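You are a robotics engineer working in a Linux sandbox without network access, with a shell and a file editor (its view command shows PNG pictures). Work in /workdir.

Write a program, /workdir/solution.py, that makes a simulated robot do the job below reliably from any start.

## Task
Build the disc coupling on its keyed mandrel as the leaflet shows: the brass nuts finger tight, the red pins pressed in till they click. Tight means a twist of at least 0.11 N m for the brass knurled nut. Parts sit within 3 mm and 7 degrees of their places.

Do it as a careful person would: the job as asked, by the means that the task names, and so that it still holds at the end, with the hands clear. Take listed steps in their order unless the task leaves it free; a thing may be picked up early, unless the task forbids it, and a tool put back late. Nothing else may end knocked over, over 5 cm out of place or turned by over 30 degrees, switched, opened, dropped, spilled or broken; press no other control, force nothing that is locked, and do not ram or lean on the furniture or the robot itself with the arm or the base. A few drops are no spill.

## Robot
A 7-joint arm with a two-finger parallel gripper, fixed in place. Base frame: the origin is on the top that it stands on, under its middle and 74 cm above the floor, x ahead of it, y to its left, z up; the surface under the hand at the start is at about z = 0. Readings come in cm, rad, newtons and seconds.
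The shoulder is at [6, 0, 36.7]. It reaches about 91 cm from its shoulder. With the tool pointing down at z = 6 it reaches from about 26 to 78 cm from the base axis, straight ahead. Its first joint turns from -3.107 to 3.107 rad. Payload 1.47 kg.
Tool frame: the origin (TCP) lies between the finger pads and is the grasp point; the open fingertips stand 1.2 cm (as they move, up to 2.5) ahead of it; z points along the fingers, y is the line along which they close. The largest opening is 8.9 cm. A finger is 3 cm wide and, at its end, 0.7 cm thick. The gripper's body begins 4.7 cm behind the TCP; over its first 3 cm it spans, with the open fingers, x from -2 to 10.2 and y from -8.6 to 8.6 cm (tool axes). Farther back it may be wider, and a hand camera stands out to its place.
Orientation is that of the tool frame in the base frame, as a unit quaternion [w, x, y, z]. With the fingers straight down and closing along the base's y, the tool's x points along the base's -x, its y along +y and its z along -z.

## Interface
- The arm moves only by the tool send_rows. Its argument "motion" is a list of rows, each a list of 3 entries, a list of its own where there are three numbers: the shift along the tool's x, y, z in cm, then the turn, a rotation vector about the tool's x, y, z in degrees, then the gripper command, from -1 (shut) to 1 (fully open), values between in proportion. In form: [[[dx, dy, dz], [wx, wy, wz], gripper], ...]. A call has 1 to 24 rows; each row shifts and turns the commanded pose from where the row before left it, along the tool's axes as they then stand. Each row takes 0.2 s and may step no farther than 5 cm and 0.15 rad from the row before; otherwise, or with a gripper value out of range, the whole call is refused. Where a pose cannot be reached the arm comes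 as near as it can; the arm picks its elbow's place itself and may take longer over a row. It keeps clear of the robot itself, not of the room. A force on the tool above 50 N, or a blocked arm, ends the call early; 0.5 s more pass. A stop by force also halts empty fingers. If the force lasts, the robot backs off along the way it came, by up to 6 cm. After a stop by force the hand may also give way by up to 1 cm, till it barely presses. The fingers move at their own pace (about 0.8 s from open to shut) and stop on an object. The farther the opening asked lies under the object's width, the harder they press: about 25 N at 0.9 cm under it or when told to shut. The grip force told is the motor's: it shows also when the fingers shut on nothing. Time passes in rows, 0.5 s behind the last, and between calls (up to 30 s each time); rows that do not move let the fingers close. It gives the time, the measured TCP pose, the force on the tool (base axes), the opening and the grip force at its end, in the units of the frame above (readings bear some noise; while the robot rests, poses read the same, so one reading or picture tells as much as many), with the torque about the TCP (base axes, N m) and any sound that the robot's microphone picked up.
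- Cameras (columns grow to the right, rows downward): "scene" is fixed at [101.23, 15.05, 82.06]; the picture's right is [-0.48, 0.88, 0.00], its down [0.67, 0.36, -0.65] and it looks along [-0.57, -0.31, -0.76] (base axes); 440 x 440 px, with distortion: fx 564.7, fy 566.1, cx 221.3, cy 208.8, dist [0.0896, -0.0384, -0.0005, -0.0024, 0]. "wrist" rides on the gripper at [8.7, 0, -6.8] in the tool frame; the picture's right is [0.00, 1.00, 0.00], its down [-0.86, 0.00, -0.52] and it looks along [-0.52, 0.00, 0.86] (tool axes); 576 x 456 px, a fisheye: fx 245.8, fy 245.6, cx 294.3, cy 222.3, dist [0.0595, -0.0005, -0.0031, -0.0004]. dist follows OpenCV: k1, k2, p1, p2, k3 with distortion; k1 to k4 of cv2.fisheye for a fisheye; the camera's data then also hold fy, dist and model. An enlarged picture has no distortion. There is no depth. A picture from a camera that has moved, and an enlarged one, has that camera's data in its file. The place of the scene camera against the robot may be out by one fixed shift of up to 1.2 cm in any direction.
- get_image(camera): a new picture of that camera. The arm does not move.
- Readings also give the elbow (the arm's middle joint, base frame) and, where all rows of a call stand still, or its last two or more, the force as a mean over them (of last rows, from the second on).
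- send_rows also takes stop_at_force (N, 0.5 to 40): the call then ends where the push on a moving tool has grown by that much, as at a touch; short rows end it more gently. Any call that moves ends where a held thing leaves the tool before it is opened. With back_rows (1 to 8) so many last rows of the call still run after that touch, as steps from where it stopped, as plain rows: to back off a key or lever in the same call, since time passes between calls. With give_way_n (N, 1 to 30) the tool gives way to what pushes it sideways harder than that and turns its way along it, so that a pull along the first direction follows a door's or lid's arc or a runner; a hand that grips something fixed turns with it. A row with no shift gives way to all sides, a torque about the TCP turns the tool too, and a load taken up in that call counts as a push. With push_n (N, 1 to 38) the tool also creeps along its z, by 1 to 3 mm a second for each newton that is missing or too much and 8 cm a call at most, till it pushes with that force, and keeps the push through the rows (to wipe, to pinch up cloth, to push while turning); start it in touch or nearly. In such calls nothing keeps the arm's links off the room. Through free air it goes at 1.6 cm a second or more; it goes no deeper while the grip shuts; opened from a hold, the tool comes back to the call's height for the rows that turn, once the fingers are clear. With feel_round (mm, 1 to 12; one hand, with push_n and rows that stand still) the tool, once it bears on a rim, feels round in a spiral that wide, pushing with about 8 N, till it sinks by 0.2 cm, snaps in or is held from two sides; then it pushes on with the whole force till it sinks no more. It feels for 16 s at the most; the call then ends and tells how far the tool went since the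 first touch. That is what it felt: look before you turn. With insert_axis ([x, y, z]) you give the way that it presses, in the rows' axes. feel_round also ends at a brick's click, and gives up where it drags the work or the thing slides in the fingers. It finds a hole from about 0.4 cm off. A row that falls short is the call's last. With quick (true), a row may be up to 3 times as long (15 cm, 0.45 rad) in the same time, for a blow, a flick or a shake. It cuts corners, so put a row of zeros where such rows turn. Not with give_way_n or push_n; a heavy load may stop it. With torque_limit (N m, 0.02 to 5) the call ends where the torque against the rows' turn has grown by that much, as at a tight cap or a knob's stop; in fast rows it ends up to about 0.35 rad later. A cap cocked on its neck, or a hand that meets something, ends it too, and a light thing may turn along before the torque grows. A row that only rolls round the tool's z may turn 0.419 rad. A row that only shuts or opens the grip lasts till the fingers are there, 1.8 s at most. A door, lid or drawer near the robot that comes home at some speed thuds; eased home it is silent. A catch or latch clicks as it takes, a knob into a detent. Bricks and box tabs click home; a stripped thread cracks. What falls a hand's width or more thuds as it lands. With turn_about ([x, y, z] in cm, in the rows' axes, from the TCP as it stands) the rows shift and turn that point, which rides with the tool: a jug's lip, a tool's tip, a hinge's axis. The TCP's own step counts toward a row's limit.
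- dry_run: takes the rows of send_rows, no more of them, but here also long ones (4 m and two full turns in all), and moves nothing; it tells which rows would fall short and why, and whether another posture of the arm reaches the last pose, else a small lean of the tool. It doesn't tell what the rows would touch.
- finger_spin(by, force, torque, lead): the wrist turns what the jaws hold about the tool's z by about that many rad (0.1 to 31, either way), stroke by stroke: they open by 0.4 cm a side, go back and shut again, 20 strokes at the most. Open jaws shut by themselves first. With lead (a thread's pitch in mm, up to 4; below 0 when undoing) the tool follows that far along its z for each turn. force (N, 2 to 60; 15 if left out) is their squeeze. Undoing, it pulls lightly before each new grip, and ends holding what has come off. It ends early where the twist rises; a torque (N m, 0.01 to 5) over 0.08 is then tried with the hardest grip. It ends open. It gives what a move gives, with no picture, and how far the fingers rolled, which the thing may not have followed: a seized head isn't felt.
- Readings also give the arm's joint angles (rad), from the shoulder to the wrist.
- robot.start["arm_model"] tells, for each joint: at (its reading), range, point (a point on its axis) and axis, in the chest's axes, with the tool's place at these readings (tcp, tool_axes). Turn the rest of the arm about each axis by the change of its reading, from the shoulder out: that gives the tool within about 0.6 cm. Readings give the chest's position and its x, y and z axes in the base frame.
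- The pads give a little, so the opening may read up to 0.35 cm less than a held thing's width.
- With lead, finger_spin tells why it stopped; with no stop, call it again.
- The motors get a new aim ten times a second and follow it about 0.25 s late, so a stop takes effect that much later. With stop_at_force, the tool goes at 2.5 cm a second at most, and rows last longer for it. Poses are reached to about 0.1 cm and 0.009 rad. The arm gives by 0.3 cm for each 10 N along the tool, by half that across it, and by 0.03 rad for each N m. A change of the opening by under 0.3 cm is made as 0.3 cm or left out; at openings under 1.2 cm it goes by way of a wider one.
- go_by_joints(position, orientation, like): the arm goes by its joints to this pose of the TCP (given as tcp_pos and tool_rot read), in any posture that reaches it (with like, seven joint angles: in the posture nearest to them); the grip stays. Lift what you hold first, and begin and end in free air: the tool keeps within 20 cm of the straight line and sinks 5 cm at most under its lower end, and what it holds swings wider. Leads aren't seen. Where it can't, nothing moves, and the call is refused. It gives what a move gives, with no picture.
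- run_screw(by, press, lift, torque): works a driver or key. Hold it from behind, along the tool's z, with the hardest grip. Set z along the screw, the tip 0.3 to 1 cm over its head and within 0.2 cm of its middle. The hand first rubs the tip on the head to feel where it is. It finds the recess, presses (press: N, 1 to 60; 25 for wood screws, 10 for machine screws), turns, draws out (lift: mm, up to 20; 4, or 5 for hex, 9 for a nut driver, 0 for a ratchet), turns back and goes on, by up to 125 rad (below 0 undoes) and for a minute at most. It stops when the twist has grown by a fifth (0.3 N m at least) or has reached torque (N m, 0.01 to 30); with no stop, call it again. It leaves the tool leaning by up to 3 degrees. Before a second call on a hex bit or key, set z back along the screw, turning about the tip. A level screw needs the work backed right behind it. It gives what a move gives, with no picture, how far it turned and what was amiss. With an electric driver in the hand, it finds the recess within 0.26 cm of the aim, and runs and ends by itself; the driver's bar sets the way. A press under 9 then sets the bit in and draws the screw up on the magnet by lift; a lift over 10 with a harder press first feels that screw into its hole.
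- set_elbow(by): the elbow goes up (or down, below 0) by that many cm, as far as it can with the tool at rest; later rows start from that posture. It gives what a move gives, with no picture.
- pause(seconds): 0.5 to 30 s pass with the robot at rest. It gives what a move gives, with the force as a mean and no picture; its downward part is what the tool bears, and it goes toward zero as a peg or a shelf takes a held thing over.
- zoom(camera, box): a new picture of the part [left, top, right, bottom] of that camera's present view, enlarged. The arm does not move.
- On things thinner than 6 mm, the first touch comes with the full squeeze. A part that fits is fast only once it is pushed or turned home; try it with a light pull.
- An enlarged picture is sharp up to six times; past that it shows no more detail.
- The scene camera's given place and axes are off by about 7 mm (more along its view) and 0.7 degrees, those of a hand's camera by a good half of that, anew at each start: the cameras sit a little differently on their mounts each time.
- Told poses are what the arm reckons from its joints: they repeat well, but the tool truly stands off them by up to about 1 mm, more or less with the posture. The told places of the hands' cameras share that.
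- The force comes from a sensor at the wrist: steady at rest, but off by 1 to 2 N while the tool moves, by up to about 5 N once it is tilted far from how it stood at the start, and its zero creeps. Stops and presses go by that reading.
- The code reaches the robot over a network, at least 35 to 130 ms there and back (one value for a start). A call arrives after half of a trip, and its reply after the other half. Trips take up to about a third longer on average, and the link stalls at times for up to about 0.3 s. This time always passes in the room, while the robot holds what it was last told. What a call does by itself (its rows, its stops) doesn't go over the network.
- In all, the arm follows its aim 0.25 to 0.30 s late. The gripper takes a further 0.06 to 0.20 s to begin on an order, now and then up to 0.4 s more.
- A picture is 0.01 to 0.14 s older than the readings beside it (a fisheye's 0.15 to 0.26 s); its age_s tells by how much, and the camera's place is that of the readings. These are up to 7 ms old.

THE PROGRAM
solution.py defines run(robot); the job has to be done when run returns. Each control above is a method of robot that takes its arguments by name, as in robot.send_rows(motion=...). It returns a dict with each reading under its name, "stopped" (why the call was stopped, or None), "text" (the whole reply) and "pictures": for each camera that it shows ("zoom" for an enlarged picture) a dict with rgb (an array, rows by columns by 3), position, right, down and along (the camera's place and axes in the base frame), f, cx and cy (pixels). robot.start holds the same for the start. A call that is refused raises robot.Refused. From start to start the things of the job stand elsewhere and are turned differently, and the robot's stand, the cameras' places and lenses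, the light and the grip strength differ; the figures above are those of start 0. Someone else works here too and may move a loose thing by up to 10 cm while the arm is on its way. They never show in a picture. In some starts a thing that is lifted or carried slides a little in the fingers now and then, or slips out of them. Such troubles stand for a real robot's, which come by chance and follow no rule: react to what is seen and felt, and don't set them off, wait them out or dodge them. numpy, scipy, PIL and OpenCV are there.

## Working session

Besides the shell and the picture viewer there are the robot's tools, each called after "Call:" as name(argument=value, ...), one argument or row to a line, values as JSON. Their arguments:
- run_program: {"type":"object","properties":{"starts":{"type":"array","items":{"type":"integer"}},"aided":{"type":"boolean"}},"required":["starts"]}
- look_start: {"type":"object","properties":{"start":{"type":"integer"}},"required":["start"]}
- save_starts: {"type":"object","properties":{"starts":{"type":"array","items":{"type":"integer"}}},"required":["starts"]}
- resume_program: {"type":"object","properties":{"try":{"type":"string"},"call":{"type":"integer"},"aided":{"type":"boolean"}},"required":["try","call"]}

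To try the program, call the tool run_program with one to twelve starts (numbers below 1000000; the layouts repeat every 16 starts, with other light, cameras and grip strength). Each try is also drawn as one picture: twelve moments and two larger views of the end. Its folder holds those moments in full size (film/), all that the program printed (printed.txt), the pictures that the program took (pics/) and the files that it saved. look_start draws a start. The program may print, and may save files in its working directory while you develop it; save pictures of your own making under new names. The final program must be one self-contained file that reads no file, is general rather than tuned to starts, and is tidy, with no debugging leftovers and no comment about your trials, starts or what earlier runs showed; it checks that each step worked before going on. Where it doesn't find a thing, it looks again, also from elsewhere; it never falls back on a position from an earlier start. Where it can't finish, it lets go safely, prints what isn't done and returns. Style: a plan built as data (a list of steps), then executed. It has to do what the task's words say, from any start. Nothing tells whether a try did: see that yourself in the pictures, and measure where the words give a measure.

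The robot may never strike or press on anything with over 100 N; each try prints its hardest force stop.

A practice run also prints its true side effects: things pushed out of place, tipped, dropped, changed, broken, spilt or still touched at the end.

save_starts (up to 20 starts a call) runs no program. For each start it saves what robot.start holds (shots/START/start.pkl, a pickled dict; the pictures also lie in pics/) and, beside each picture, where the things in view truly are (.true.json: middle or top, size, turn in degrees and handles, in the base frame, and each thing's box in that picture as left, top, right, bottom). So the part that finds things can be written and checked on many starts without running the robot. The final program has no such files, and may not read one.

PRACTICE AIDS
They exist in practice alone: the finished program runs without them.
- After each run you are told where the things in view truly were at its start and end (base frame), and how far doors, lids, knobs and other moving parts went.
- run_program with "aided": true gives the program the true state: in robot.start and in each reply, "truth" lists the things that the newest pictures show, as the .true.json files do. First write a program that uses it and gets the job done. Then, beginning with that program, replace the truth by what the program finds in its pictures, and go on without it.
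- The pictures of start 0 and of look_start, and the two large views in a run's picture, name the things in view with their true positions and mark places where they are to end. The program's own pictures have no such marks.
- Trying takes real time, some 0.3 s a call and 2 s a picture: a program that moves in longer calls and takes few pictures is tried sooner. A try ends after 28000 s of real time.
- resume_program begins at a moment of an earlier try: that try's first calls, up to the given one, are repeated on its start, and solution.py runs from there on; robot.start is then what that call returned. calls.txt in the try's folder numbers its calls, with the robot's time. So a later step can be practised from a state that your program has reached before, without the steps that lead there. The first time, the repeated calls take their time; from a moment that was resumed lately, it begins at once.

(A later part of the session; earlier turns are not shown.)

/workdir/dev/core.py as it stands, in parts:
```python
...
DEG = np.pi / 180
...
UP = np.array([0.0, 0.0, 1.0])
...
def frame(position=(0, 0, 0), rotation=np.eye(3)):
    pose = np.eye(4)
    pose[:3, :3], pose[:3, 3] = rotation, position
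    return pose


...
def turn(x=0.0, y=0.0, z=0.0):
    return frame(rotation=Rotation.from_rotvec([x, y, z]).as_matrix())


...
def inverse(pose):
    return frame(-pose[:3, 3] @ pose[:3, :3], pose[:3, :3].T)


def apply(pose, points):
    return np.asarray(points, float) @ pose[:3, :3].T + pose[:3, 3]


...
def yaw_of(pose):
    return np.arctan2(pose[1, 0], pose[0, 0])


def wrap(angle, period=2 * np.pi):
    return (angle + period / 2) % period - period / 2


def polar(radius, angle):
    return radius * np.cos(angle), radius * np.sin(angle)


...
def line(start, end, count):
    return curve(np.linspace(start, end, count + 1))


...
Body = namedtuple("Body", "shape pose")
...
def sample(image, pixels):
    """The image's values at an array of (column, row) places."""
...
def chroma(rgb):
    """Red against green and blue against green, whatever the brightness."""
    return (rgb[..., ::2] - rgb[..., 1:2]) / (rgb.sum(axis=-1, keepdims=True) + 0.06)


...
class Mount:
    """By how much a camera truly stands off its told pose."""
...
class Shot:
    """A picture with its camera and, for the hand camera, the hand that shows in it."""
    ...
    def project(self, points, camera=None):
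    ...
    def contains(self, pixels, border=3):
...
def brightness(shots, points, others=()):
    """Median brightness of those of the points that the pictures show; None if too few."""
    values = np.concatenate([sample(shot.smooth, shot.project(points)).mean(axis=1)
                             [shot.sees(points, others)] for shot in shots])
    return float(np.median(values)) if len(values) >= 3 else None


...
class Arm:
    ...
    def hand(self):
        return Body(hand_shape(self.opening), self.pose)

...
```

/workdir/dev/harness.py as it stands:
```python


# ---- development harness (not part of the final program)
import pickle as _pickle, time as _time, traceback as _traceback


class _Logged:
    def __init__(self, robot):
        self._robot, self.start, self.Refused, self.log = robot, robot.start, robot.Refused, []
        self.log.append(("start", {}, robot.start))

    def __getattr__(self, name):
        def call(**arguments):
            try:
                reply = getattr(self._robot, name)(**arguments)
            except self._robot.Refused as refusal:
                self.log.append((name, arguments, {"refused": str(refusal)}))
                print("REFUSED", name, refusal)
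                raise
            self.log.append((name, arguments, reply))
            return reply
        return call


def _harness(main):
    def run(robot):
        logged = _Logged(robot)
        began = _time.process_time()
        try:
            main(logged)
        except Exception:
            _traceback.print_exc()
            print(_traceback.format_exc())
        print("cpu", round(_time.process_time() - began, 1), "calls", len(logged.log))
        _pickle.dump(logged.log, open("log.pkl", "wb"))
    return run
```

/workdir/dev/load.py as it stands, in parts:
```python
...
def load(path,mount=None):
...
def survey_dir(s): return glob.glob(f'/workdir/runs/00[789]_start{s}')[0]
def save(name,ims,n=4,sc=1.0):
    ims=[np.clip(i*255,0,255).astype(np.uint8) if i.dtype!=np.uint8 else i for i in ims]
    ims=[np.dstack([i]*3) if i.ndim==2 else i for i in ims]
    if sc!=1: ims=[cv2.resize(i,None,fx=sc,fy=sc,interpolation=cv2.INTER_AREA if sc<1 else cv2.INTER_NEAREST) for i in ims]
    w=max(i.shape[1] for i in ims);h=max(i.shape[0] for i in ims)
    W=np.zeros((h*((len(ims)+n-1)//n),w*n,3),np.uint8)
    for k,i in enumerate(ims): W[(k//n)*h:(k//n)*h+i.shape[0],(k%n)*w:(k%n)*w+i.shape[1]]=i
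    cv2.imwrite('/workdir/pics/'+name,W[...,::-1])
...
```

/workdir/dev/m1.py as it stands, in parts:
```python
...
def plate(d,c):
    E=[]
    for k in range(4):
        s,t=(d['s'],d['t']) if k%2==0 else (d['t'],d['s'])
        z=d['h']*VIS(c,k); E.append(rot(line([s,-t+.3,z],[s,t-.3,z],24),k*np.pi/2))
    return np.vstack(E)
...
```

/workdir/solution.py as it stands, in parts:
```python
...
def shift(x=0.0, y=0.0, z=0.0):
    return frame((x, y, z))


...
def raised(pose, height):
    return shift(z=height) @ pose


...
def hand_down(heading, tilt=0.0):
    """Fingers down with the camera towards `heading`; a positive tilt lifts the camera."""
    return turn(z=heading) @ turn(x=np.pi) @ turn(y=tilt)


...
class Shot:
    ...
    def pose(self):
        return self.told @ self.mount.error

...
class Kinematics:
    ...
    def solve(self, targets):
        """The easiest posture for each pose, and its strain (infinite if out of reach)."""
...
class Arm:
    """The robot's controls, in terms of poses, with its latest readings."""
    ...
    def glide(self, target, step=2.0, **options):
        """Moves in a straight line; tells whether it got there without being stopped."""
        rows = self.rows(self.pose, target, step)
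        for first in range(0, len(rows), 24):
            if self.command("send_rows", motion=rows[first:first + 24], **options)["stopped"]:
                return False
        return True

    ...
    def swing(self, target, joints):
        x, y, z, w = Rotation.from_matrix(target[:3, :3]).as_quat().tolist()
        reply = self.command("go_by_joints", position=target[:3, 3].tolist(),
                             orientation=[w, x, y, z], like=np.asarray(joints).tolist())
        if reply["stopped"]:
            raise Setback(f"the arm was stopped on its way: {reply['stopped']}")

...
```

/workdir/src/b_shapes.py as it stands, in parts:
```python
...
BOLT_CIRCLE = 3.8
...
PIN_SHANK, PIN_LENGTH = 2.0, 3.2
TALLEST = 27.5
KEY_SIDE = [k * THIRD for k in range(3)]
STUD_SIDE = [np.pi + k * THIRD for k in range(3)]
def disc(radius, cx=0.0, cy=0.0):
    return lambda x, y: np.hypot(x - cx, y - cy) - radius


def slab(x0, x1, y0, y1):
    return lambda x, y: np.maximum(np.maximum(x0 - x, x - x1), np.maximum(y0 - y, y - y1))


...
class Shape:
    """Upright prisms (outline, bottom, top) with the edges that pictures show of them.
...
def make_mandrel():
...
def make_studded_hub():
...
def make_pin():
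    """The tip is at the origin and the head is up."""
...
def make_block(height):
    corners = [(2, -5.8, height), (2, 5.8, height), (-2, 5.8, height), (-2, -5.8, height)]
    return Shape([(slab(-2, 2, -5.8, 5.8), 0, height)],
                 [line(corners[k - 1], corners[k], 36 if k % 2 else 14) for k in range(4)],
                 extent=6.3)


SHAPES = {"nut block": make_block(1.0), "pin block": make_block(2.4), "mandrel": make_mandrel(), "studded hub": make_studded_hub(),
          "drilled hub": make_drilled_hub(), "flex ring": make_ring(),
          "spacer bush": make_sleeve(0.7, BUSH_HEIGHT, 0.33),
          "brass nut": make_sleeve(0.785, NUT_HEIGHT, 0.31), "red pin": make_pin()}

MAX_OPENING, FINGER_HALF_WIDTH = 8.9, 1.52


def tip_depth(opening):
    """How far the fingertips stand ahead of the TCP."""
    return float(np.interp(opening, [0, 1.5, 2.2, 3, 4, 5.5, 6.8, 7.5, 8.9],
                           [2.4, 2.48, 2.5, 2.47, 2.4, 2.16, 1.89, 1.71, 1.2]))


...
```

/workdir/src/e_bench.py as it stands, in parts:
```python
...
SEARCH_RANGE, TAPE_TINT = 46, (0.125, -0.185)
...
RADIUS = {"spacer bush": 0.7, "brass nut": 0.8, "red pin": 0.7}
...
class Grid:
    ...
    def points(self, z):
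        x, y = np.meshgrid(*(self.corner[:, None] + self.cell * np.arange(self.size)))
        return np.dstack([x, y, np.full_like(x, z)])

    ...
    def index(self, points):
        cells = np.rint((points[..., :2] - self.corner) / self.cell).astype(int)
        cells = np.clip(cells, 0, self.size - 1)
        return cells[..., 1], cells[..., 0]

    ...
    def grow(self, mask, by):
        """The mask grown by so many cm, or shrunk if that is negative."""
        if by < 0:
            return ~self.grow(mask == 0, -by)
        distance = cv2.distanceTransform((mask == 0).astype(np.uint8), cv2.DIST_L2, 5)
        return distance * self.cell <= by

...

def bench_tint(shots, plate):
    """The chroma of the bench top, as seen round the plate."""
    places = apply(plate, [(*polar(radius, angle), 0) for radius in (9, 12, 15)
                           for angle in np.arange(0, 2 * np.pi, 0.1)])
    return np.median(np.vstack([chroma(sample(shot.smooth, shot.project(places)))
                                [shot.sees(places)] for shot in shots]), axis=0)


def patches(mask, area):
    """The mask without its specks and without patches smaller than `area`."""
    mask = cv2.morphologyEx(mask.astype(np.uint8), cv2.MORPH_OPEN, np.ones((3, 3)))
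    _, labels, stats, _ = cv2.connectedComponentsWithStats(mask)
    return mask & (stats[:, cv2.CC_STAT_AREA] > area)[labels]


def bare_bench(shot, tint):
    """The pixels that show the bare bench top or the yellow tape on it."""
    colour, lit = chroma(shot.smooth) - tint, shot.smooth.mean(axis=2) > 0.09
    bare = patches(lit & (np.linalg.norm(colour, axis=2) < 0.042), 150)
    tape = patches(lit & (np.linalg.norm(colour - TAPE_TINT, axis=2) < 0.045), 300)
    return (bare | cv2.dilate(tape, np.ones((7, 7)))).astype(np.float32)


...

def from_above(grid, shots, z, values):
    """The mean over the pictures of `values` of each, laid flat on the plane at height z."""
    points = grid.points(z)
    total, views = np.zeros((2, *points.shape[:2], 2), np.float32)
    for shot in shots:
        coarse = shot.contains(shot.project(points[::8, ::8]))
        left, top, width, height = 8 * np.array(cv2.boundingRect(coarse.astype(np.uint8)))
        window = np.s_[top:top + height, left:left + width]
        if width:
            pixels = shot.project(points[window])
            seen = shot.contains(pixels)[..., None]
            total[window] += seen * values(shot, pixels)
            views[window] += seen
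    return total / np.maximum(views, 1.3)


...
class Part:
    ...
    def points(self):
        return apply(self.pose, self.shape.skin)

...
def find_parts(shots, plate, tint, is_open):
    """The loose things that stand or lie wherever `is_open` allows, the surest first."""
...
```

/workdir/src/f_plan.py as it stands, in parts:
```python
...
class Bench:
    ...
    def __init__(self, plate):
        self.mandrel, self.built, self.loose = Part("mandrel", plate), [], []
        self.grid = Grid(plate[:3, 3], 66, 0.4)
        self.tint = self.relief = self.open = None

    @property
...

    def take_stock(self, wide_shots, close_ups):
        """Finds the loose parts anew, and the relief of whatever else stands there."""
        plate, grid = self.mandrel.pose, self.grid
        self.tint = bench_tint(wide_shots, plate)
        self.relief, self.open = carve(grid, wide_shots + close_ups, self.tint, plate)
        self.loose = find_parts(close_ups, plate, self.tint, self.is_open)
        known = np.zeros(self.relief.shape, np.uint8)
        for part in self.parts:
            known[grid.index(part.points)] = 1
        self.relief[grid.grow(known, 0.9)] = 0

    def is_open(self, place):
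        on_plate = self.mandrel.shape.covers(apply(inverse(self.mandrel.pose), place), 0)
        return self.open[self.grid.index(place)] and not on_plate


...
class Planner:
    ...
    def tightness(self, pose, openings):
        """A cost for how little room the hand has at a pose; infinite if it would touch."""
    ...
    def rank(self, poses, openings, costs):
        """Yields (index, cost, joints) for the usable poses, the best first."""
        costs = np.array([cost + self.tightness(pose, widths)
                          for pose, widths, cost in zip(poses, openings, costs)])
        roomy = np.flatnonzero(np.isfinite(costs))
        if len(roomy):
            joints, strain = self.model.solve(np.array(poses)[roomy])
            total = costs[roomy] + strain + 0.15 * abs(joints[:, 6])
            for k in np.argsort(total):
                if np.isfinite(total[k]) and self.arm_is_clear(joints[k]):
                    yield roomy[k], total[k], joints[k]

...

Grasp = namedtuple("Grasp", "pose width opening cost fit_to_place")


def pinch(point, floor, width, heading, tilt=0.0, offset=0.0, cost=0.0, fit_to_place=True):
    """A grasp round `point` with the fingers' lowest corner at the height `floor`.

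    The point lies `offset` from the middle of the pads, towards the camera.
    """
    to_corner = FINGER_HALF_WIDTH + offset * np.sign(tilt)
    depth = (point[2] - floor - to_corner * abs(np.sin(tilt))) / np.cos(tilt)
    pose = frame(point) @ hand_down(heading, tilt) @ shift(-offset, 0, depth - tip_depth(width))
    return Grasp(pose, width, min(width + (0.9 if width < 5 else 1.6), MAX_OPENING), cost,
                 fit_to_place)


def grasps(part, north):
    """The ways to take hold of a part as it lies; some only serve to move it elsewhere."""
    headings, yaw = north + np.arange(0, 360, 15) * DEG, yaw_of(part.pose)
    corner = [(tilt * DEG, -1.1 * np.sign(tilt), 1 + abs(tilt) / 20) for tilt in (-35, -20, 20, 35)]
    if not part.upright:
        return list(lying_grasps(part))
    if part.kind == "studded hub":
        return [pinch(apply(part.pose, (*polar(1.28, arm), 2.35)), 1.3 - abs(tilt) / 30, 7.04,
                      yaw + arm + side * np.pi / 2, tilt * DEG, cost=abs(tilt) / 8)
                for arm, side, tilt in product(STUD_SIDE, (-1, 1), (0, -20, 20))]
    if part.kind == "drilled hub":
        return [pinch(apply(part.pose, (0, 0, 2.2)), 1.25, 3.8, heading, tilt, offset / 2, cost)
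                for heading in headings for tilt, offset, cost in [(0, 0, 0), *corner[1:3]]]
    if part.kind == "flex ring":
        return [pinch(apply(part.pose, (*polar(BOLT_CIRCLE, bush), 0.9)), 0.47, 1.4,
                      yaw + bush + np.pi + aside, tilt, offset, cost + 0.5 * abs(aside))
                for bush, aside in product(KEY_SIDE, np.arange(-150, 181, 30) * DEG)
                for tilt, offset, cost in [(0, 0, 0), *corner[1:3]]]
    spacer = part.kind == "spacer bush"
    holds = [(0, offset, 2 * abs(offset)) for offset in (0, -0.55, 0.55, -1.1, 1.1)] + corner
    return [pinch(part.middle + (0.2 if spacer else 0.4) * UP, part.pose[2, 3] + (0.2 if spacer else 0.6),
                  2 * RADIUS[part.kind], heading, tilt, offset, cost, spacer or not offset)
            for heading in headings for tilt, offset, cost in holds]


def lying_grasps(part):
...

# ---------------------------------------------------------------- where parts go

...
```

View /workdir/pics/diag.png

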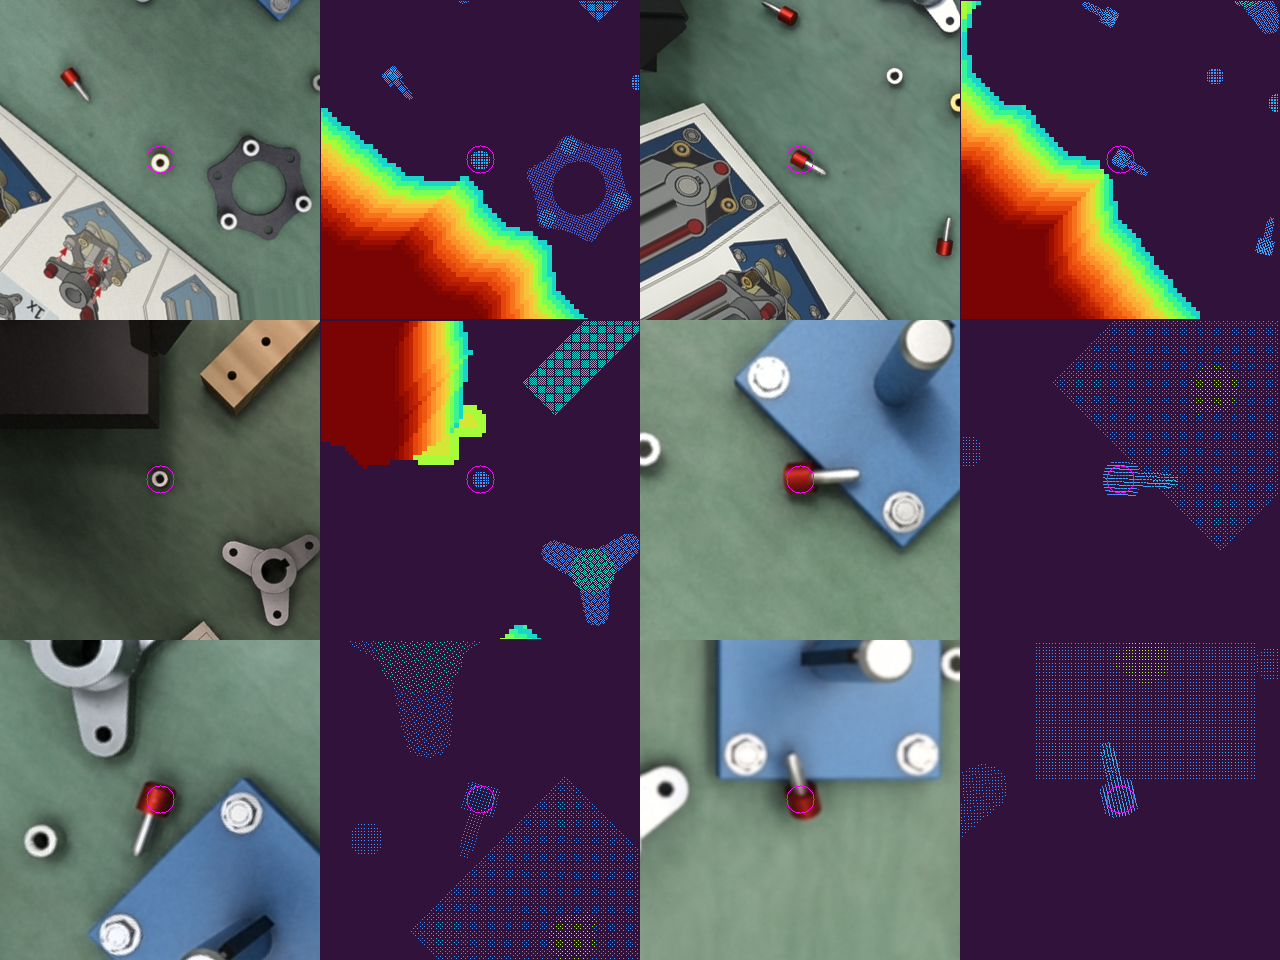

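```bash
cd /workdir && cat > dev/t4.py <<'E'


def main(robot):
    arm = Arm(robot)
    print(robot.start["chest position"])
    start = shift(25, -20, 25) @ hand_down(-1.2)
    arm.glide(raised(arm.pose, 31 - arm.pose[2, 3]))
    start = shift(25, -20, 31) @ hand_down(-1.2)
    arm.swing(start, arm.model.solve([start])[0][0])
    for x, y, z in [(12, -11, 8), (12, -13, 4), (12, -15, 4), (12, -17, 4), (12, -19, 4), (18, -8, 4), (16, -8, 4), (20, -8, 4), (30, -20, -3)]:
        target = shift(x, y, z) @ hand_down(-np.pi / 2 if y < -10 else 0)
        rows = arm.rows(arm.pose, raised(target, 20), 5) + arm.rows(raised(target, 20), target, 2)
        reply = robot.dry_run(motion=rows[:24])
        print(x, y, z, len(rows), reply["text"][:400])


run = _harness(main)
E
cat src/[a-z]_*.py dev/harness.py dev/t4.py > solution.py
python - <<'E'
import pickle
for s in range(16):
    st=pickle.load(open(f'/workdir/shots/{s}/start.pkl','rb')); print(s,st['chest position'],st['tcp_pos'])
E
```

```text
0 [-0.03, 0.0, 36.69] [45.61, -8.13, 32.7]
1 [0.01, 0.0, 36.7] [15.47, -35.46, 31.79]
2 [-0.0, 0.01, 36.69] [45.04, -10.8, 32.27]
3 [0.01, 0.0, 36.69] [51.12, 0.3, 37.59]
4 [0.01, 0.01, 36.71] [45.07, -10.55, 28.43]
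5 [-0.0, 0.0, 36.72] [29.51, -20.09, 31.65]
6 [-0.01, -0.01, 36.69] [20.81, 38.89, 29.34]
7 [0.01, -0.0, 36.7] [27.85, -25.51, 28.34]
8 [0.01, -0.02, 36.71] [40.99, -30.61, 28.0]
9 [-0.0, 0.01, 36.71] [35.97, -32.01, 30.57]
10 [-0.01, -0.03, 36.7] [46.07, -5.08, 35.36]
11 [-0.01, -0.01, 36.69] [45.7, 7.41, 37.29]
12 [-0.0, -0.01, 36.7] [33.87, 14.69, 30.92]
13 [0.01, -0.01, 36.71] [44.73, -18.21, 35.36]
14 [-0.0, -0.0, 36.7] [8.18, -36.52, 33.3]
15 [0.0, -0.02, 36.71] [23.94, -27.76, 37.46]
```

Call:
run_program(
  starts=[11],
  aided=true,
)

```text
start 11: the program ran to its end; ended at 6 s after 11 calls; force stops 0; side effects: none; picture: runs/010_start11/film.png
truly, at the start (base frame, cm): studded hub middle [51.6, -23.3, 2.5], turned -141.0 degrees; bushed flex ring middle [55.5, -51.8, 0.7], turned -52.0 degrees; drilled hub middle [23.1, -23.0, 1.4], turned 125.0 degrees; spacer bush middle [28.2, -29.8, 0.5], turned -6.0 degrees; spacer bush middle [12.6, -15.6, 0.5], turned 164.0 degrees; spacer bush middle [40.7, -30.1, 0.5], turned -40.0 degrees; brass knurled nut middle [32.1, -25.6, 0.8], turned 159.0 degrees; red drive pin middle [36.9, -36.8, 0.7], turned -136.0 degrees; brass knurled nut middle [53.1, -14.2, 0.8], turned -152.0 degrees; red drive pin middle [33.1, -11.1, 0.7], turned -78.0 degrees; brass knurled nut middle [45.7, -40.3, 0.8], turned -121.0 degrees; red drive pin middle [18.1, 2.5, 0.7], turned -16.0 degrees; pin block middle [21.7, -4.4, 1.2], turned 135.0 degrees
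truly, at the end (base frame, cm): studded hub middle [51.6, -23.3, 2.5], turned -141.0 degrees; bushed flex ring middle [55.5, -51.8, 0.7], turned -52.0 degrees; drilled hub middle [23.1, -23.0, 1.4], turned 125.0 degrees; spacer bush middle [28.2, -29.8, 0.5], turned -6.0 degrees; spacer bush middle [12.6, -15.6, 0.5], turned 164.0 degrees; spacer bush middle [40.7, -30.1, 0.5], turned -40.0 degrees; brass knurled nut middle [32.1, -25.6, 0.8], turned 159.0 degrees; red drive pin middle [36.9, -36.8, 0.7], turned -136.0 degrees; brass knurled nut middle [53.1, -14.2, 0.8], turned -152.0 degrees; red drive pin middle [33.1, -11.1, 0.7], turned -78.0 degrees; brass knurled nut middle [45.7, -40.3, 0.8], turned -121.0 degrees; red drive pin middle [18.1, 2.5, 0.7], turned -16.0 degrees; pin block middle [21.7, -4.4, 1.2], turned 135.0 degrees; leaflet middle [22.5, -50.2, 13.3], turned 130.0 degrees
[-0.01, -0.01, 36.69]
12 -11 8 14 would fall short: row 4, 8, 9, 10, 11, 12, 13, 14 (row 4: the arm would meet the robot's body; short by 0.5 cm and 0.017 rad; no clear posture reaches the last pose from here)
12 -13 4 14 would fall short: row 7, 8, 9, 10, 11, 12, 13, 14 (row 7: joint 2, 4 at its end (1 is at the shoulder); short by 1.2 cm and 0.0 rad; no clear posture reaches the last pose from here)
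12 -15 4 14 would fall short: row 9, 10, 11, 12, 13, 14 (row 9: joint 2, 4 at its end (1 is at the shoulder); short by 2.1 cm and 0.0 rad; no clear posture reaches the last pose from here; it does with the tool turned by [0.192, 0.192, 0.0] rad about the base axes)
12 -17 4 14 every row is in reach
12 -19 4 14 every row is in reach
18 -8 4 21 would fall short: row 14, 15, 16, 17, 18, 19, 20, 21 (row 14: joint 2, 4 at its end (1 is at the shoulder); short by 1.1 cm and 0.0 rad; another posture of the arm reaches the last pose)
16 -8 4 21 would fall short: row 13, 14, 15, 16, 17, 18, 19, 20, 21 (row 13: joint 2, 4 at its end (1 is at the shoulder); short by 1.1 cm and 0.0 rad; no clear posture reaches the last pose from here; it does with the tool turned by [0.0, 0.262, 0.0] rad about the base axes)
20 -8 4 21 would fall short: row 16, 17, 18, 19, 20, 21 (row 16: joint 2, 4 at its end (1 is at the shoulder); short by 2.1 cm and 0.0 rad; another posture of the arm reaches the last pose)
30 -20 -3 14 every row is in reach
cpu 0.1 calls 12
```

```bash
cd /workdir/dev && cat > k11.py <<'E'
from load import *
cal=pickle.load(open('cal.pkl','rb'))
ims=[]
for s in range(16):
    log,shots,truth,m=load(survey_dir(s)); m.error=cal[s][1]
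    L=[t for t in truth if 'leaflet' in t['name']]
    if L:
        t=L[0]; l=apply(inverse(cal[s][0]),t['centre']); print(s,t['size'],l.round(1),round(wrap(t['yaw']*DEG-yaw_of(cal[s][0]),np.pi)/DEG,1))
    if s in (0,5,11,12,10,7):
        st=log[0][2]; z=Shot(st['pictures']['scene'],Mount()); p=z.project(np.array([8,0,5.]))
        x,y=int(p[0]),int(p[1]); im=np.pad(z.rgb,((200,200),(200,200),(0,0)))[y+100:y+300,x+100:x+300]
        ims.append(cv2.resize(im**.6,None,fx=2,fy=2))
print(set(t['name'] for t in truth))
save('diag.png',ims,3)
E
python k11.py
```

```text
0 [42.0, 19.3, 26.5] [-33.7   9.4  13.3] -84.1
1 [42.0, 19.3, 26.5] [-35.7  -3.2  13.3] -84.0
2 [42.0, 19.3, 26.5] [-36.1  -6.4  13.3] -86.1
3 [42.0, 19.3, 26.5] [33.8 -0.3 13.3] -87.0
4 [42.0, 19.3, 26.5] [-33.8   7.6  13.3] -82.1
5 [42.0, 19.3, 26.5] [-37.   -6.8  13.3] 87.9
6 [42.0, 19.3, 26.5] [36.1 -8.7 13.3] 84.0
7 [42.0, 19.3, 26.5] [-36.7  -0.6  13.3] 88.0
8 [42.0, 19.3, 26.5] [34.7  7.3 13.3] 85.0
9 [42.0, 19.3, 26.5] [-36.2  -3.   13.3] -86.1
10 [42.0, 19.3, 26.5] [-36.5  -3.2  13.3] 84.9
11 [42.0, 19.3, 26.5] [-34.3  -8.8  13.3] 85.0
12 [42.0, 19.3, 26.5] [-36.4  -7.7  13.3] -85.0
13 [42.0, 19.3, 26.5] [-26.8   0.2  13.3] 89.9
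14 [42.0, 19.3, 26.5] [34.1 -6.9 13.3] -87.1
15 [42.0, 19.3, 26.5] [-35.6  -0.8  13.3] -85.0
{'nut block', 'pin block', 'front cap', 'blue wiper ring', 'red drive pin', 'studded hub', 'spacer bush', 'cylinder barrel', 'drilled hub', 'brass knurled nut', 'bushed flex ring', 'leaflet'}
```

View /workdir/pics/diag.png

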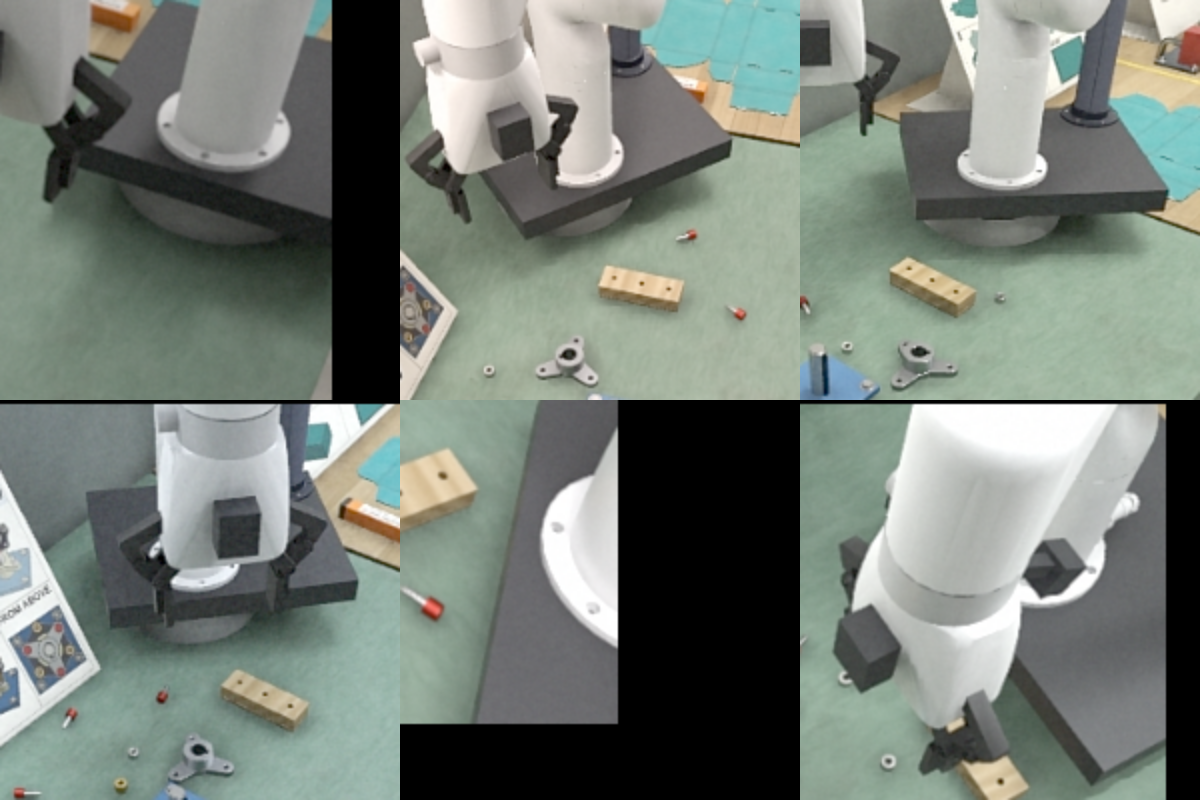

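```bash
cd /workdir/dev && cat > k11.py <<'E'
from load import *
cal=pickle.load(open('cal.pkl','rb'))
ims=[]
def box(x0,x1,y0,y1,z0,z1):
    c=[(x0,y0),(x1,y0),(x1,y1),(x0,y1)]
    return np.vstack([line((*c[k-1],z),(*c[k],z),40) for k in range(4) for z in (z0,z1)]+[line((*p,z0),(*p,z1),6) for p in c])[:,:3]
B=box(-17,13.6,-13,22,6,10)
for s in (11,12,10,5):
    log,shots,truth,m=load(survey_dir(s)); m.error=cal[s][1]
    W=[z for z in shots if z.kind!='zoom']
    W.sort(key=lambda z:-z.contains(z.project(B)).sum())
    for z in W[:2] if s in (11,12) else W[:1]:
        im=(z.rgb**.55*255).astype(np.uint8).copy()
        for p in z.project(B): cv2.circle(im,(int(p[0]*16),int(p[1]*16)),12,(255,0,255),-1,cv2.LINE_AA,4)
        ims.append(im)
save('diag.png',ims,3)
E
python k11.py
```

```text
(no output)
```

View /workdir/pics/diag.png

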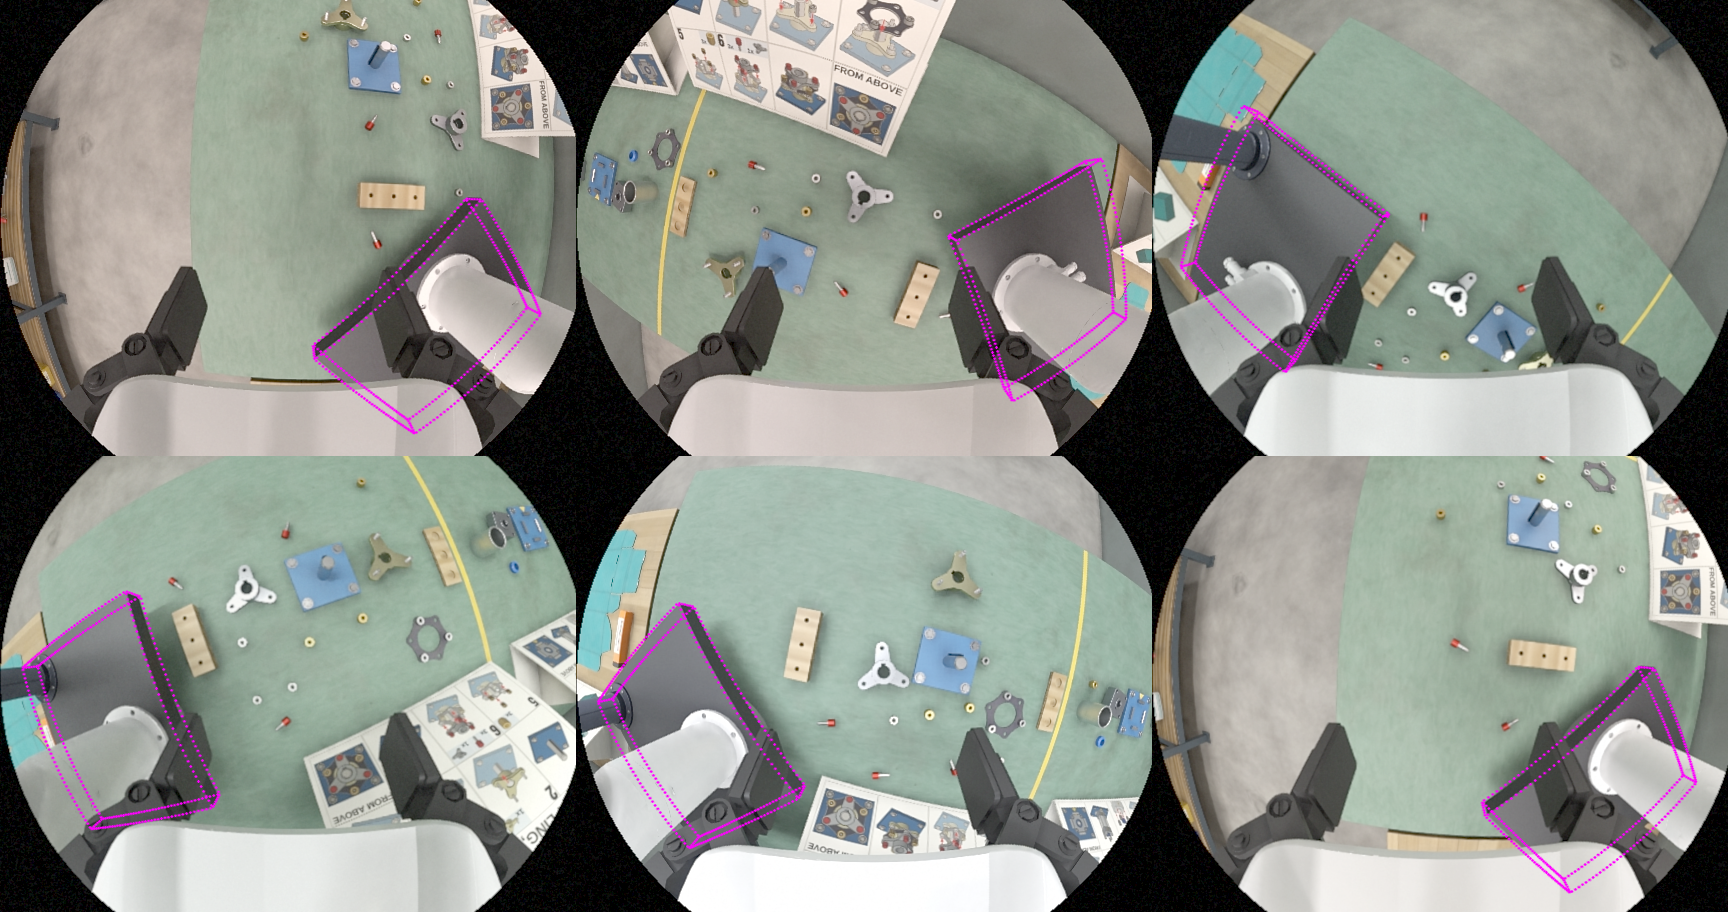

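```bash
cd /workdir && python - <<'E'
import re
p='src/e_bench.py'; s=open(p).read()
a=s.index('def bare_bench'); b=s.index('def from_above')
s=s[:a]+'''def bare_bench(shot, tint, known):
    """The pixels that show the bare bench top, the yellow tape on it or the `known` points."""
    colour, lit = chroma(shot.smooth) - tint, shot.smooth.mean(axis=2) > 0.09
    bare = patches(lit & (np.linalg.norm(colour, axis=2) < 0.042), 150)
    marks = patches(lit & (np.linalg.norm(colour - TAPE_TINT, axis=2) < 0.045), 300)
    pixels = shot.project(known)
    marks[tuple(pixels[shot.contains(pixels, 0)].astype(int).T[::-1])] = 1
    return (bare | cv2.dilate(marks, np.ones((9, 9)))).astype(np.float32)


def carve(grid, shots, tint, plate, known):
    """How high unknown things may stand on each cell, and on which cells parts may lie.

    Air is free where some picture shows the bare bench through it.  A large hidden area is
    taken for a leaflet, whose face leans away from the plate.
    """
    masks, ground = [bare_bench(shot, tint, known) for shot in shots], grid.points(0)

    def free(points):
        pixels = [shot.project(points) for shot in shots]
        return np.any([(sample(mask, where) > 0.7) & shot.contains(where)
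                       for shot, mask, where in zip(shots, masks, pixels)], axis=0)

    bare = grid.grow(grid.grow(free(ground), -0.5), 0.5)
    outline = cv2.convexHull(cv2.findNonZero(bare.astype(np.uint8)))
    top = grid.grow(cv2.fillConvexPoly(np.zeros(bare.shape, np.uint8), outline, 1), -1.5)
    hidden = ~bare
    for shot, mask in zip(shots, masks):
        pixels = shot.project(ground)
        fingertips = shot.project(apply(shot.hand.pose, (FINGER_HALF_WIDTH, 0, 2.5)))[1]
        hidden |= (shot.contains(pixels) & (pixels[..., 1] < fingertips - 15)
                   & (sample(mask, pixels) < 0.5))
    from_stand = STAND.solids[0][0](ground[..., 0], ground[..., 1])
    hidden &= from_stand > 3
    large = hidden & grid.grow(grid.grow(hidden, -8), 11)
    large = top & grid.grow(grid.grow(large, 5), -5)
    heights, small = np.float32(STAND_TOP * (from_stand < 0.2)), top & hidden & ~large
    levels = [0.8, 1.2, *np.arange(1.6, 4.1, 0.6), *np.arange(5, 10)]
    for z, above in zip(levels, levels[1:]):
        heights[small] = np.where(free(ground[small] + z * UP), heights[small], above)
    heights = np.maximum(heights, 7 * (grid.grow(heights > 6.5, 1) & (from_stand > 2)))
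    inward = -np.sign((ground - plate[:3, 3]) @ plate[:3, 0])[..., None] * plate[:3, 0]
    behind = large.copy()
    for depth in np.arange(0.5, 10, 0.5):
        heights[behind] = min(TALLEST, 3 * depth + 1)
        behind &= large[grid.index(ground + depth * inward)]
    return heights, top & ~grid.grow(large, -1.5) & (from_stand > 0)


'''+s[b:]
s=s.replace("\n\n\n\n\ndef bench_tint","\n\n\ndef bench_tint")
open(p,'w').write(s)
p='src/b_shapes.py'; s=open(p).read()
s=s.replace("TALLEST = 27.5\n","STAND_TOP, TALLEST = 10.0, 27.5\n")
s=s.replace('''SHAPES = {"nut block": make_block(1.0), "pin block": make_block(2.4), "mandrel": make_mandrel(), "studded hub": make_studded_hub(),
''','''SHAPES = {"nut block": make_block(1.0), "pin block": make_block(2.4),
          "mandrel": make_mandrel(), "studded hub": make_studded_hub(),
''')
s=s.replace('''make_pin()}

MAX_OPENING''','''make_pin()}

STAND = Shape([(slab(-16, 13.6, -13, 22), 6, STAND_TOP)], extent=22.5)
MAX_OPENING''')
open(p,'w').write(s)
p='src/f_plan.py'; s=open(p).read()
a=s.index('    def take_stock'); b=s.index('    def is_open')
s=s[:a]+'''    def take_stock(self, wide_shots, close_ups):
        """Finds the loose parts anew, and the relief of whatever else stands there."""
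        self.tint, self.loose = bench_tint(wide_shots, self.mandrel.pose), []
        self.map_relief(wide_shots + close_ups)
        self.loose = find_parts(close_ups, self.mandrel.pose, self.tint, self.is_open)
        self.map_relief(wide_shots + close_ups)

    def map_relief(self, shots):
        known = np.vstack([STAND.skin, *(part.points for part in self.parts)])
        self.relief, self.open = carve(self.grid, shots, self.tint, self.mandrel.pose, known)

'''+s[b:]
s=s.replace("        self.tint = self.relief = self.open = None\n","        self.relief = np.full((self.grid.size, self.grid.size), TALLEST, np.float32)\n        self.tint = self.open = None\n")
a=s.index('Grasp = namedtuple'); b=s.index('# ---------------------------------------------------------------- where parts go')
s=s[:a]+'''Grasp = namedtuple("Grasp", "pose width opening cost fit_to_place")


def pinch(point, floor, width, heading, tilt=0.0, offset=0.0, cost=0.0, fit_to_place=True,
          slack=0.9, roll=0.0):
    """A grasp round `point` with the fingers' lowest corner at the height `floor`.

    The point lies `offset` from the middle of the pads, towards the camera.
    """
    to_corner = FINGER_HALF_WIDTH + offset * np.sign(tilt)
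    depth = (point[2] - floor - to_corner * abs(np.sin(tilt))) / np.cos(tilt)
    pose = (frame(point) @ hand_down(heading) @ turn(x=roll) @ turn(y=tilt)
            @ shift(-offset, 0, depth - tip_depth(width)))
    return Grasp(pose, width, min(width + slack, MAX_OPENING), cost if depth > 0.12 else np.inf,
                 fit_to_place)


def grasps(part, north):
    """The ways to take hold of a part as it lies; some only serve to move it elsewhere."""
    headings, yaw = north + np.arange(0, 360, 15) * DEG, yaw_of(part.pose)
    corner = [(tilt * DEG, -1.1 * np.sign(tilt), 1 + abs(tilt) / 20) for tilt in (-35, -20, 20, 35)]
    if not part.upright:
        return list(lying_grasps(part))
    if part.kind == "studded hub":
        return [pinch(apply(part.pose, (*polar(1.28, arm), 2.35)), 1.3 - abs(tilt) / 30, 7.04,
                      yaw + arm + side * np.pi / 2, tilt * DEG, cost=abs(tilt) / 8, slack=1.6)
                for arm, side, tilt in product(STUD_SIDE, (-1, 1), (0, -20, 20))]
    if part.kind == "drilled hub":
        return [pinch(apply(part.pose, (0, 0, 2.2)), 1.25, 3.8, heading, tilt, offset / 2, cost)
                for heading in headings for tilt, offset, cost in [(0, 0, 0), *corner[1:3]]]
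    if part.kind == "flex ring":
        return [pinch(apply(part.pose, (*polar(BOLT_CIRCLE, bush), 0.9)), 0.47, 1.4,
                      yaw + bush + np.pi + aside, tilt, offset, cost + 0.5 * abs(aside))
                for bush, aside in product(KEY_SIDE, np.arange(-150, 181, 30) * DEG)
                for tilt, offset, cost in [(0, 0, 0), *corner[1:3]]]
    point, nut = part.middle + 0.2 * UP, part.kind == "brass nut"
    holds = [(0, offset, 2 * abs(offset)) for offset in (0, -0.55, 0.55, -1.1, 1.1)] + corner
    return [pinch(point + 0.2 * nut * UP, point[2] - 0.45, 2 * RADIUS[part.kind], heading, tilt,
                  offset, cost + 3 * (slack < 0.9), not (nut and offset), slack)
            for heading, (tilt, offset, cost), slack in product(headings, holds, (0.9, 0.5))]


def lying_grasps(part):
    """Grasps of a pin or sleeve on its side: by its sides, or a pin by its shank or its ends.

    To be stood up, it is held with the fingers slanting towards its lower end.
    """
    axis = -part.pose[:3, 2]
    ahead, pitch = np.arctan2(axis[1], axis[0]), np.arcsin(axis[2])
    holds = [(part.middle, 2 * RADIUS[part.kind], 0.0, 0.0)]
    if part.kind == "red pin":
        holds += [(apply(part.pose, (0, 0, 0.9)), 0.6, 0.0, 4.0),
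                  (apply(part.pose, (0, 0, PIN_LENGTH / 2)), PIN_LENGTH, np.pi / 2, 4.0)]
    for (point, width, across, extra), side, tilt, offset, (under, slack) in product(
            holds, (1, -1), np.arange(-40, 61, 10) * DEG, (-1.25, -1.1, -0.6, 0, 0.6, 1.1, 1.25),
            [(0.55, 0.9), (0.32, 0.55)]):
        slant = side * tilt - pitch
        to_place = not extra and side > 0 and slant > 34 * DEG and offset == -1.1
        cost = abs(slant - 50 * DEG) * 3 if to_place else 0.5 + abs(tilt) + abs(offset) / 2
        grasp = pinch(point, point[2] - under, width, ahead + across + (side < 0) * np.pi, tilt,
                      offset, cost + extra + 3 * (slack < 0.9), to_place, slack,
                      -0.6 * side * pitch * bool(across))
        yield grasp if clasps(grasp, part) else grasp._replace(cost=np.inf)


def clasps(grasp, part):
    """Whether nothing wider than the grasp comes between the pads."""
    x, y, z = apply(inverse(grasp.pose), part.points).T
    between = (abs(x) < FINGER_HALF_WIDTH + 0.15) & (z < tip_depth(grasp.width) + 0.15)
    return not (abs(y[between]) > grasp.width / 2 + 0.25).any()


'''+s[b:]
s=s.replace('''        costs = np.array([cost + self.tightness(pose, widths)
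                          for pose, widths, cost in zip(poses, openings, costs)])''','''        costs = np.array([cost + self.tightness(pose, widths) if np.isfinite(cost) else cost
                          for pose, widths, cost in zip(poses, openings, costs)])''')
open(p,'w').write(s)
E
cd dev && rm bench*.pkl && python - <<'E'
import pickle,numpy as np
from load import *
cal=pickle.load(open('cal.pkl','rb'))
for s in range(16):
    log,shots,truth,m=load(survey_dir(s)); m.error=cal[s][1]; plate=cal[s][0]
    t=[t for t in truth if 'leaflet' in t['name']][0]
    if apply(inverse(plate),t['centre'])[0]>0: plate=plate@turn(z=np.pi)
    cal[s]=(plate,)+cal[s][1:]
    Z=[z for z in shots if z.kind=='zoom']
    key=[(1.15,0,z) for z in np.arange(2,7,0.5)]; post=[Body(Shape([(disc(0.95),0,7.4)]),plate)]
    print(s,[round(brightness(v,apply(plate@turn(z=a),key),post) or -1,2) for v in (Z,Z[-3:],Z[:-3]) for a in (0,np.pi)])
pickle.dump(cal,open('cal.pkl','wb'))
E
time python k8.py
```

```text
0 [0.08, 0.21, 0.06, 0.28, 0.09, 0.21]
1 [0.1, 0.29, 0.05, 0.29, 0.11, 0.29]
2 [0.09, 0.32, 0.07, 0.37, 0.1, 0.32]
3 [0.11, 0.39, 0.06, 0.4, 0.11, 0.39]
4 [0.09, 0.26, 0.06, 0.3, 0.09, 0.26]
5 [0.12, 0.34, 0.07, 0.36, 0.12, 0.34]
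6 [0.13, 0.31, 0.16, 0.41, 0.13, 0.3]
7 [0.1, 0.34, 0.07, 0.36, 0.1, 0.34]
8 [0.13, 0.28, 0.13, 0.24, 0.17, 0.3]
9 [0.1, 0.27, 0.05, 0.28, 0.1, 0.27]
10 [0.1, 0.26, 0.09, 0.22, 0.11, 0.28]
11 [0.09, 0.24, 0.04, 0.28, 0.11, 0.24]
12 [0.1, 0.3, 0.07, 0.32, 0.13, 0.3]
13 [0.09, 0.42, 0.07, 0.42, 0.09, 0.42]
14 [0.09, 0.31, 0.06, 0.39, 0.13, 0.31]
15 [0.1, 0.36, 0.09, 0.36, 0.13, 0.23]
0 13s 0.1/0.9 0.0/2.1 0.2/2.0 3.1/2.0 0.1/0.1 1.7/0.1 0.0/0.0 [brass nut r73 m30 early:None move:2.0] 0.1/0.3 [red pin r40 m13 early:None move:0.6] [red pin r38 m20 early:None move:0.7] [red pin r30 m23 early:None move:5.7]
1 11s 0.1/0.8 0.0/2.1 0.0/2.1 2.4/2.0 0.0/0.2 0.0/0.1 0.0/0.1 1.0/0.0 0.1/0.2 3.5/1.0 2.5/1.1 [red pin r30 m19 early:[5.2 0.2] move:0.9]
2 12s 0.1/1.0 0.0/2.2 [spacer bush r33 m6 early:[4.1 2.1] move:4.1] 0.0/2.0 0.0/0.1 0.0/0.2 0.9/0.0 0.1/0.0 0.3/0.2 [red pin r30 m13 early:[1.9 0. ] move:1.0] 1.6/1.3 0.4/0.7
3 12s 0.0/0.7 0.2/2.1 4.4/2.0 0.7/2.1 0.1/0.0 0.0/0.1 3.1/0.0 0.4/0.1 0.0/0.3 [red pin r22 m22 early:None move:1.3] [red pin r27 m15 early:None move:1.0] [red pin r44 m10 early:[1.5 0. ] move:0.7]
4 15s 0.0/0.7 0.0/2.1 0.7/2.0 0.0/2.0 0.6/0.1 0.0/0.2 0.1/0.0 0.4/0.0 0.0/0.2 [red pin r49 m16 early:[1.3 0. ] move:0.8] 0.3/1.3 0.8/0.7
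5 13s 0.1/1.0 0.0/2.1 0.0/2.0 0.2/2.1 0.1/0.0 0.0/0.1 0.0/0.0 0.0/0.1 0.0/0.4 1.6/0.8 [red pin r57 m17 early:[1.8 0.3] move:0.6] [red pin r18 m37 early:None move:5.8]
6 14s 0.2/1.1 0.8/2.1 0.0/2.0 0.0/2.1 0.1/0.2 0.0/0.1 0.0/0.0 0.0/0.1 2.1/0.2 0.3/1.1 [red pin r79 m20 early:None move:1.7] [red pin r81 m27 early:None move:8.3]
7 14s 0.1/0.7 0.0/2.2 0.0/2.0 1.7/2.0 0.1/0.1 0.1/0.2 0.0/0.0 0.0/0.1 0.0/0.1 [red pin r45 m10 early:[0.6 0. ] move:0.5] [red pin r45 m15 early:None move:0.7] [red pin r34 m17 early:None move:0.7]
8 13s 0.1/0.8 0.0/2.1 0.0/2.0 0.0/2.1 0.1/0.0 0.2/0.1 0.0/0.0 0.1/0.1 0.5/0.2 [red pin r31 m13 early:[2.7 0. ] move:0.5] [red pin r17 m23 early:None move:3.8] [red pin r36 m6 early:None move:9.4]
9 12s 0.1/0.9 0.1/2.1 0.8/2.0 0.0/2.1 0.1/0.0 0.0/0.1 0.2/0.0 0.2/0.1 0.3/0.1 1.4/0.8 0.9/1.6 3.6/0.8
10 13s 0.0/0.8 1.9/2.1 0.2/2.0 0.0/2.1 0.1/0.0 0.1/0.1 [brass nut r72 m35 early:None move:4.6] 0.9/0.1 0.2/0.0 1.5/0.8 [red pin r41 m20 early:None move:0.8] [red pin r26 m24 early:None move:6.5]
11 11s 0.0/0.9 0.0/2.1 4.7/2.0 0.0/2.1 1.0/0.0 0.0/0.2 0.0/0.0 0.1/0.1 0.2/0.1 2.4/0.8 [red pin r49 m18 early:[2.2 0.3] move:0.5] [red pin r12 m32 early:None move:3.0]
12 10s 0.0/0.9 0.4/2.1 1.4/2.0 0.7/2.1 0.1/0.0 0.0/0.1 0.0/0.0 0.1/0.1 0.1/0.0 1.4/0.8 [red pin r41 m10 early:None move:0.6] 4.1/0.1
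13 12s 0.0/0.8 0.2/2.2 0.1/2.0 0.5/2.0 0.1/0.1 0.8/0.2 0.1/0.0 0.0/0.0 0.4/0.0 [red pin r32 m7 early:None move:6.2] 1.6/1.4 [red pin r31 m14 early:None move:5.3]
14 13s 0.0/0.9 0.1/2.2 0.0/2.0 0.0/2.0 0.1/0.1 0.2/0.2 0.0/0.0 0.0/0.1 0.1/0.0 [red pin r52 m8 early:[3.2 0. ] move:2.5] [red pin r40 m7 early:None move:5.7] [red pin r46 m6 early:None move:6.1]
15 12s 0.1/1.0 0.0/2.1 0.0/2.0 [spacer bush r52 m6 early:[4.4 0. ] move:4.4] 0.0/0.1 0.2/0.1 0.6/0.0 0.1/0.1 0.0/0.3 [red pin r74 m26 early:None move:0.7] [red pin r55 m6 early:None move:9.1] [red pin r55 m10 early:None move:0.5]
real	3m20.559s
user	6m29.637s
sys	0m1.688s
```

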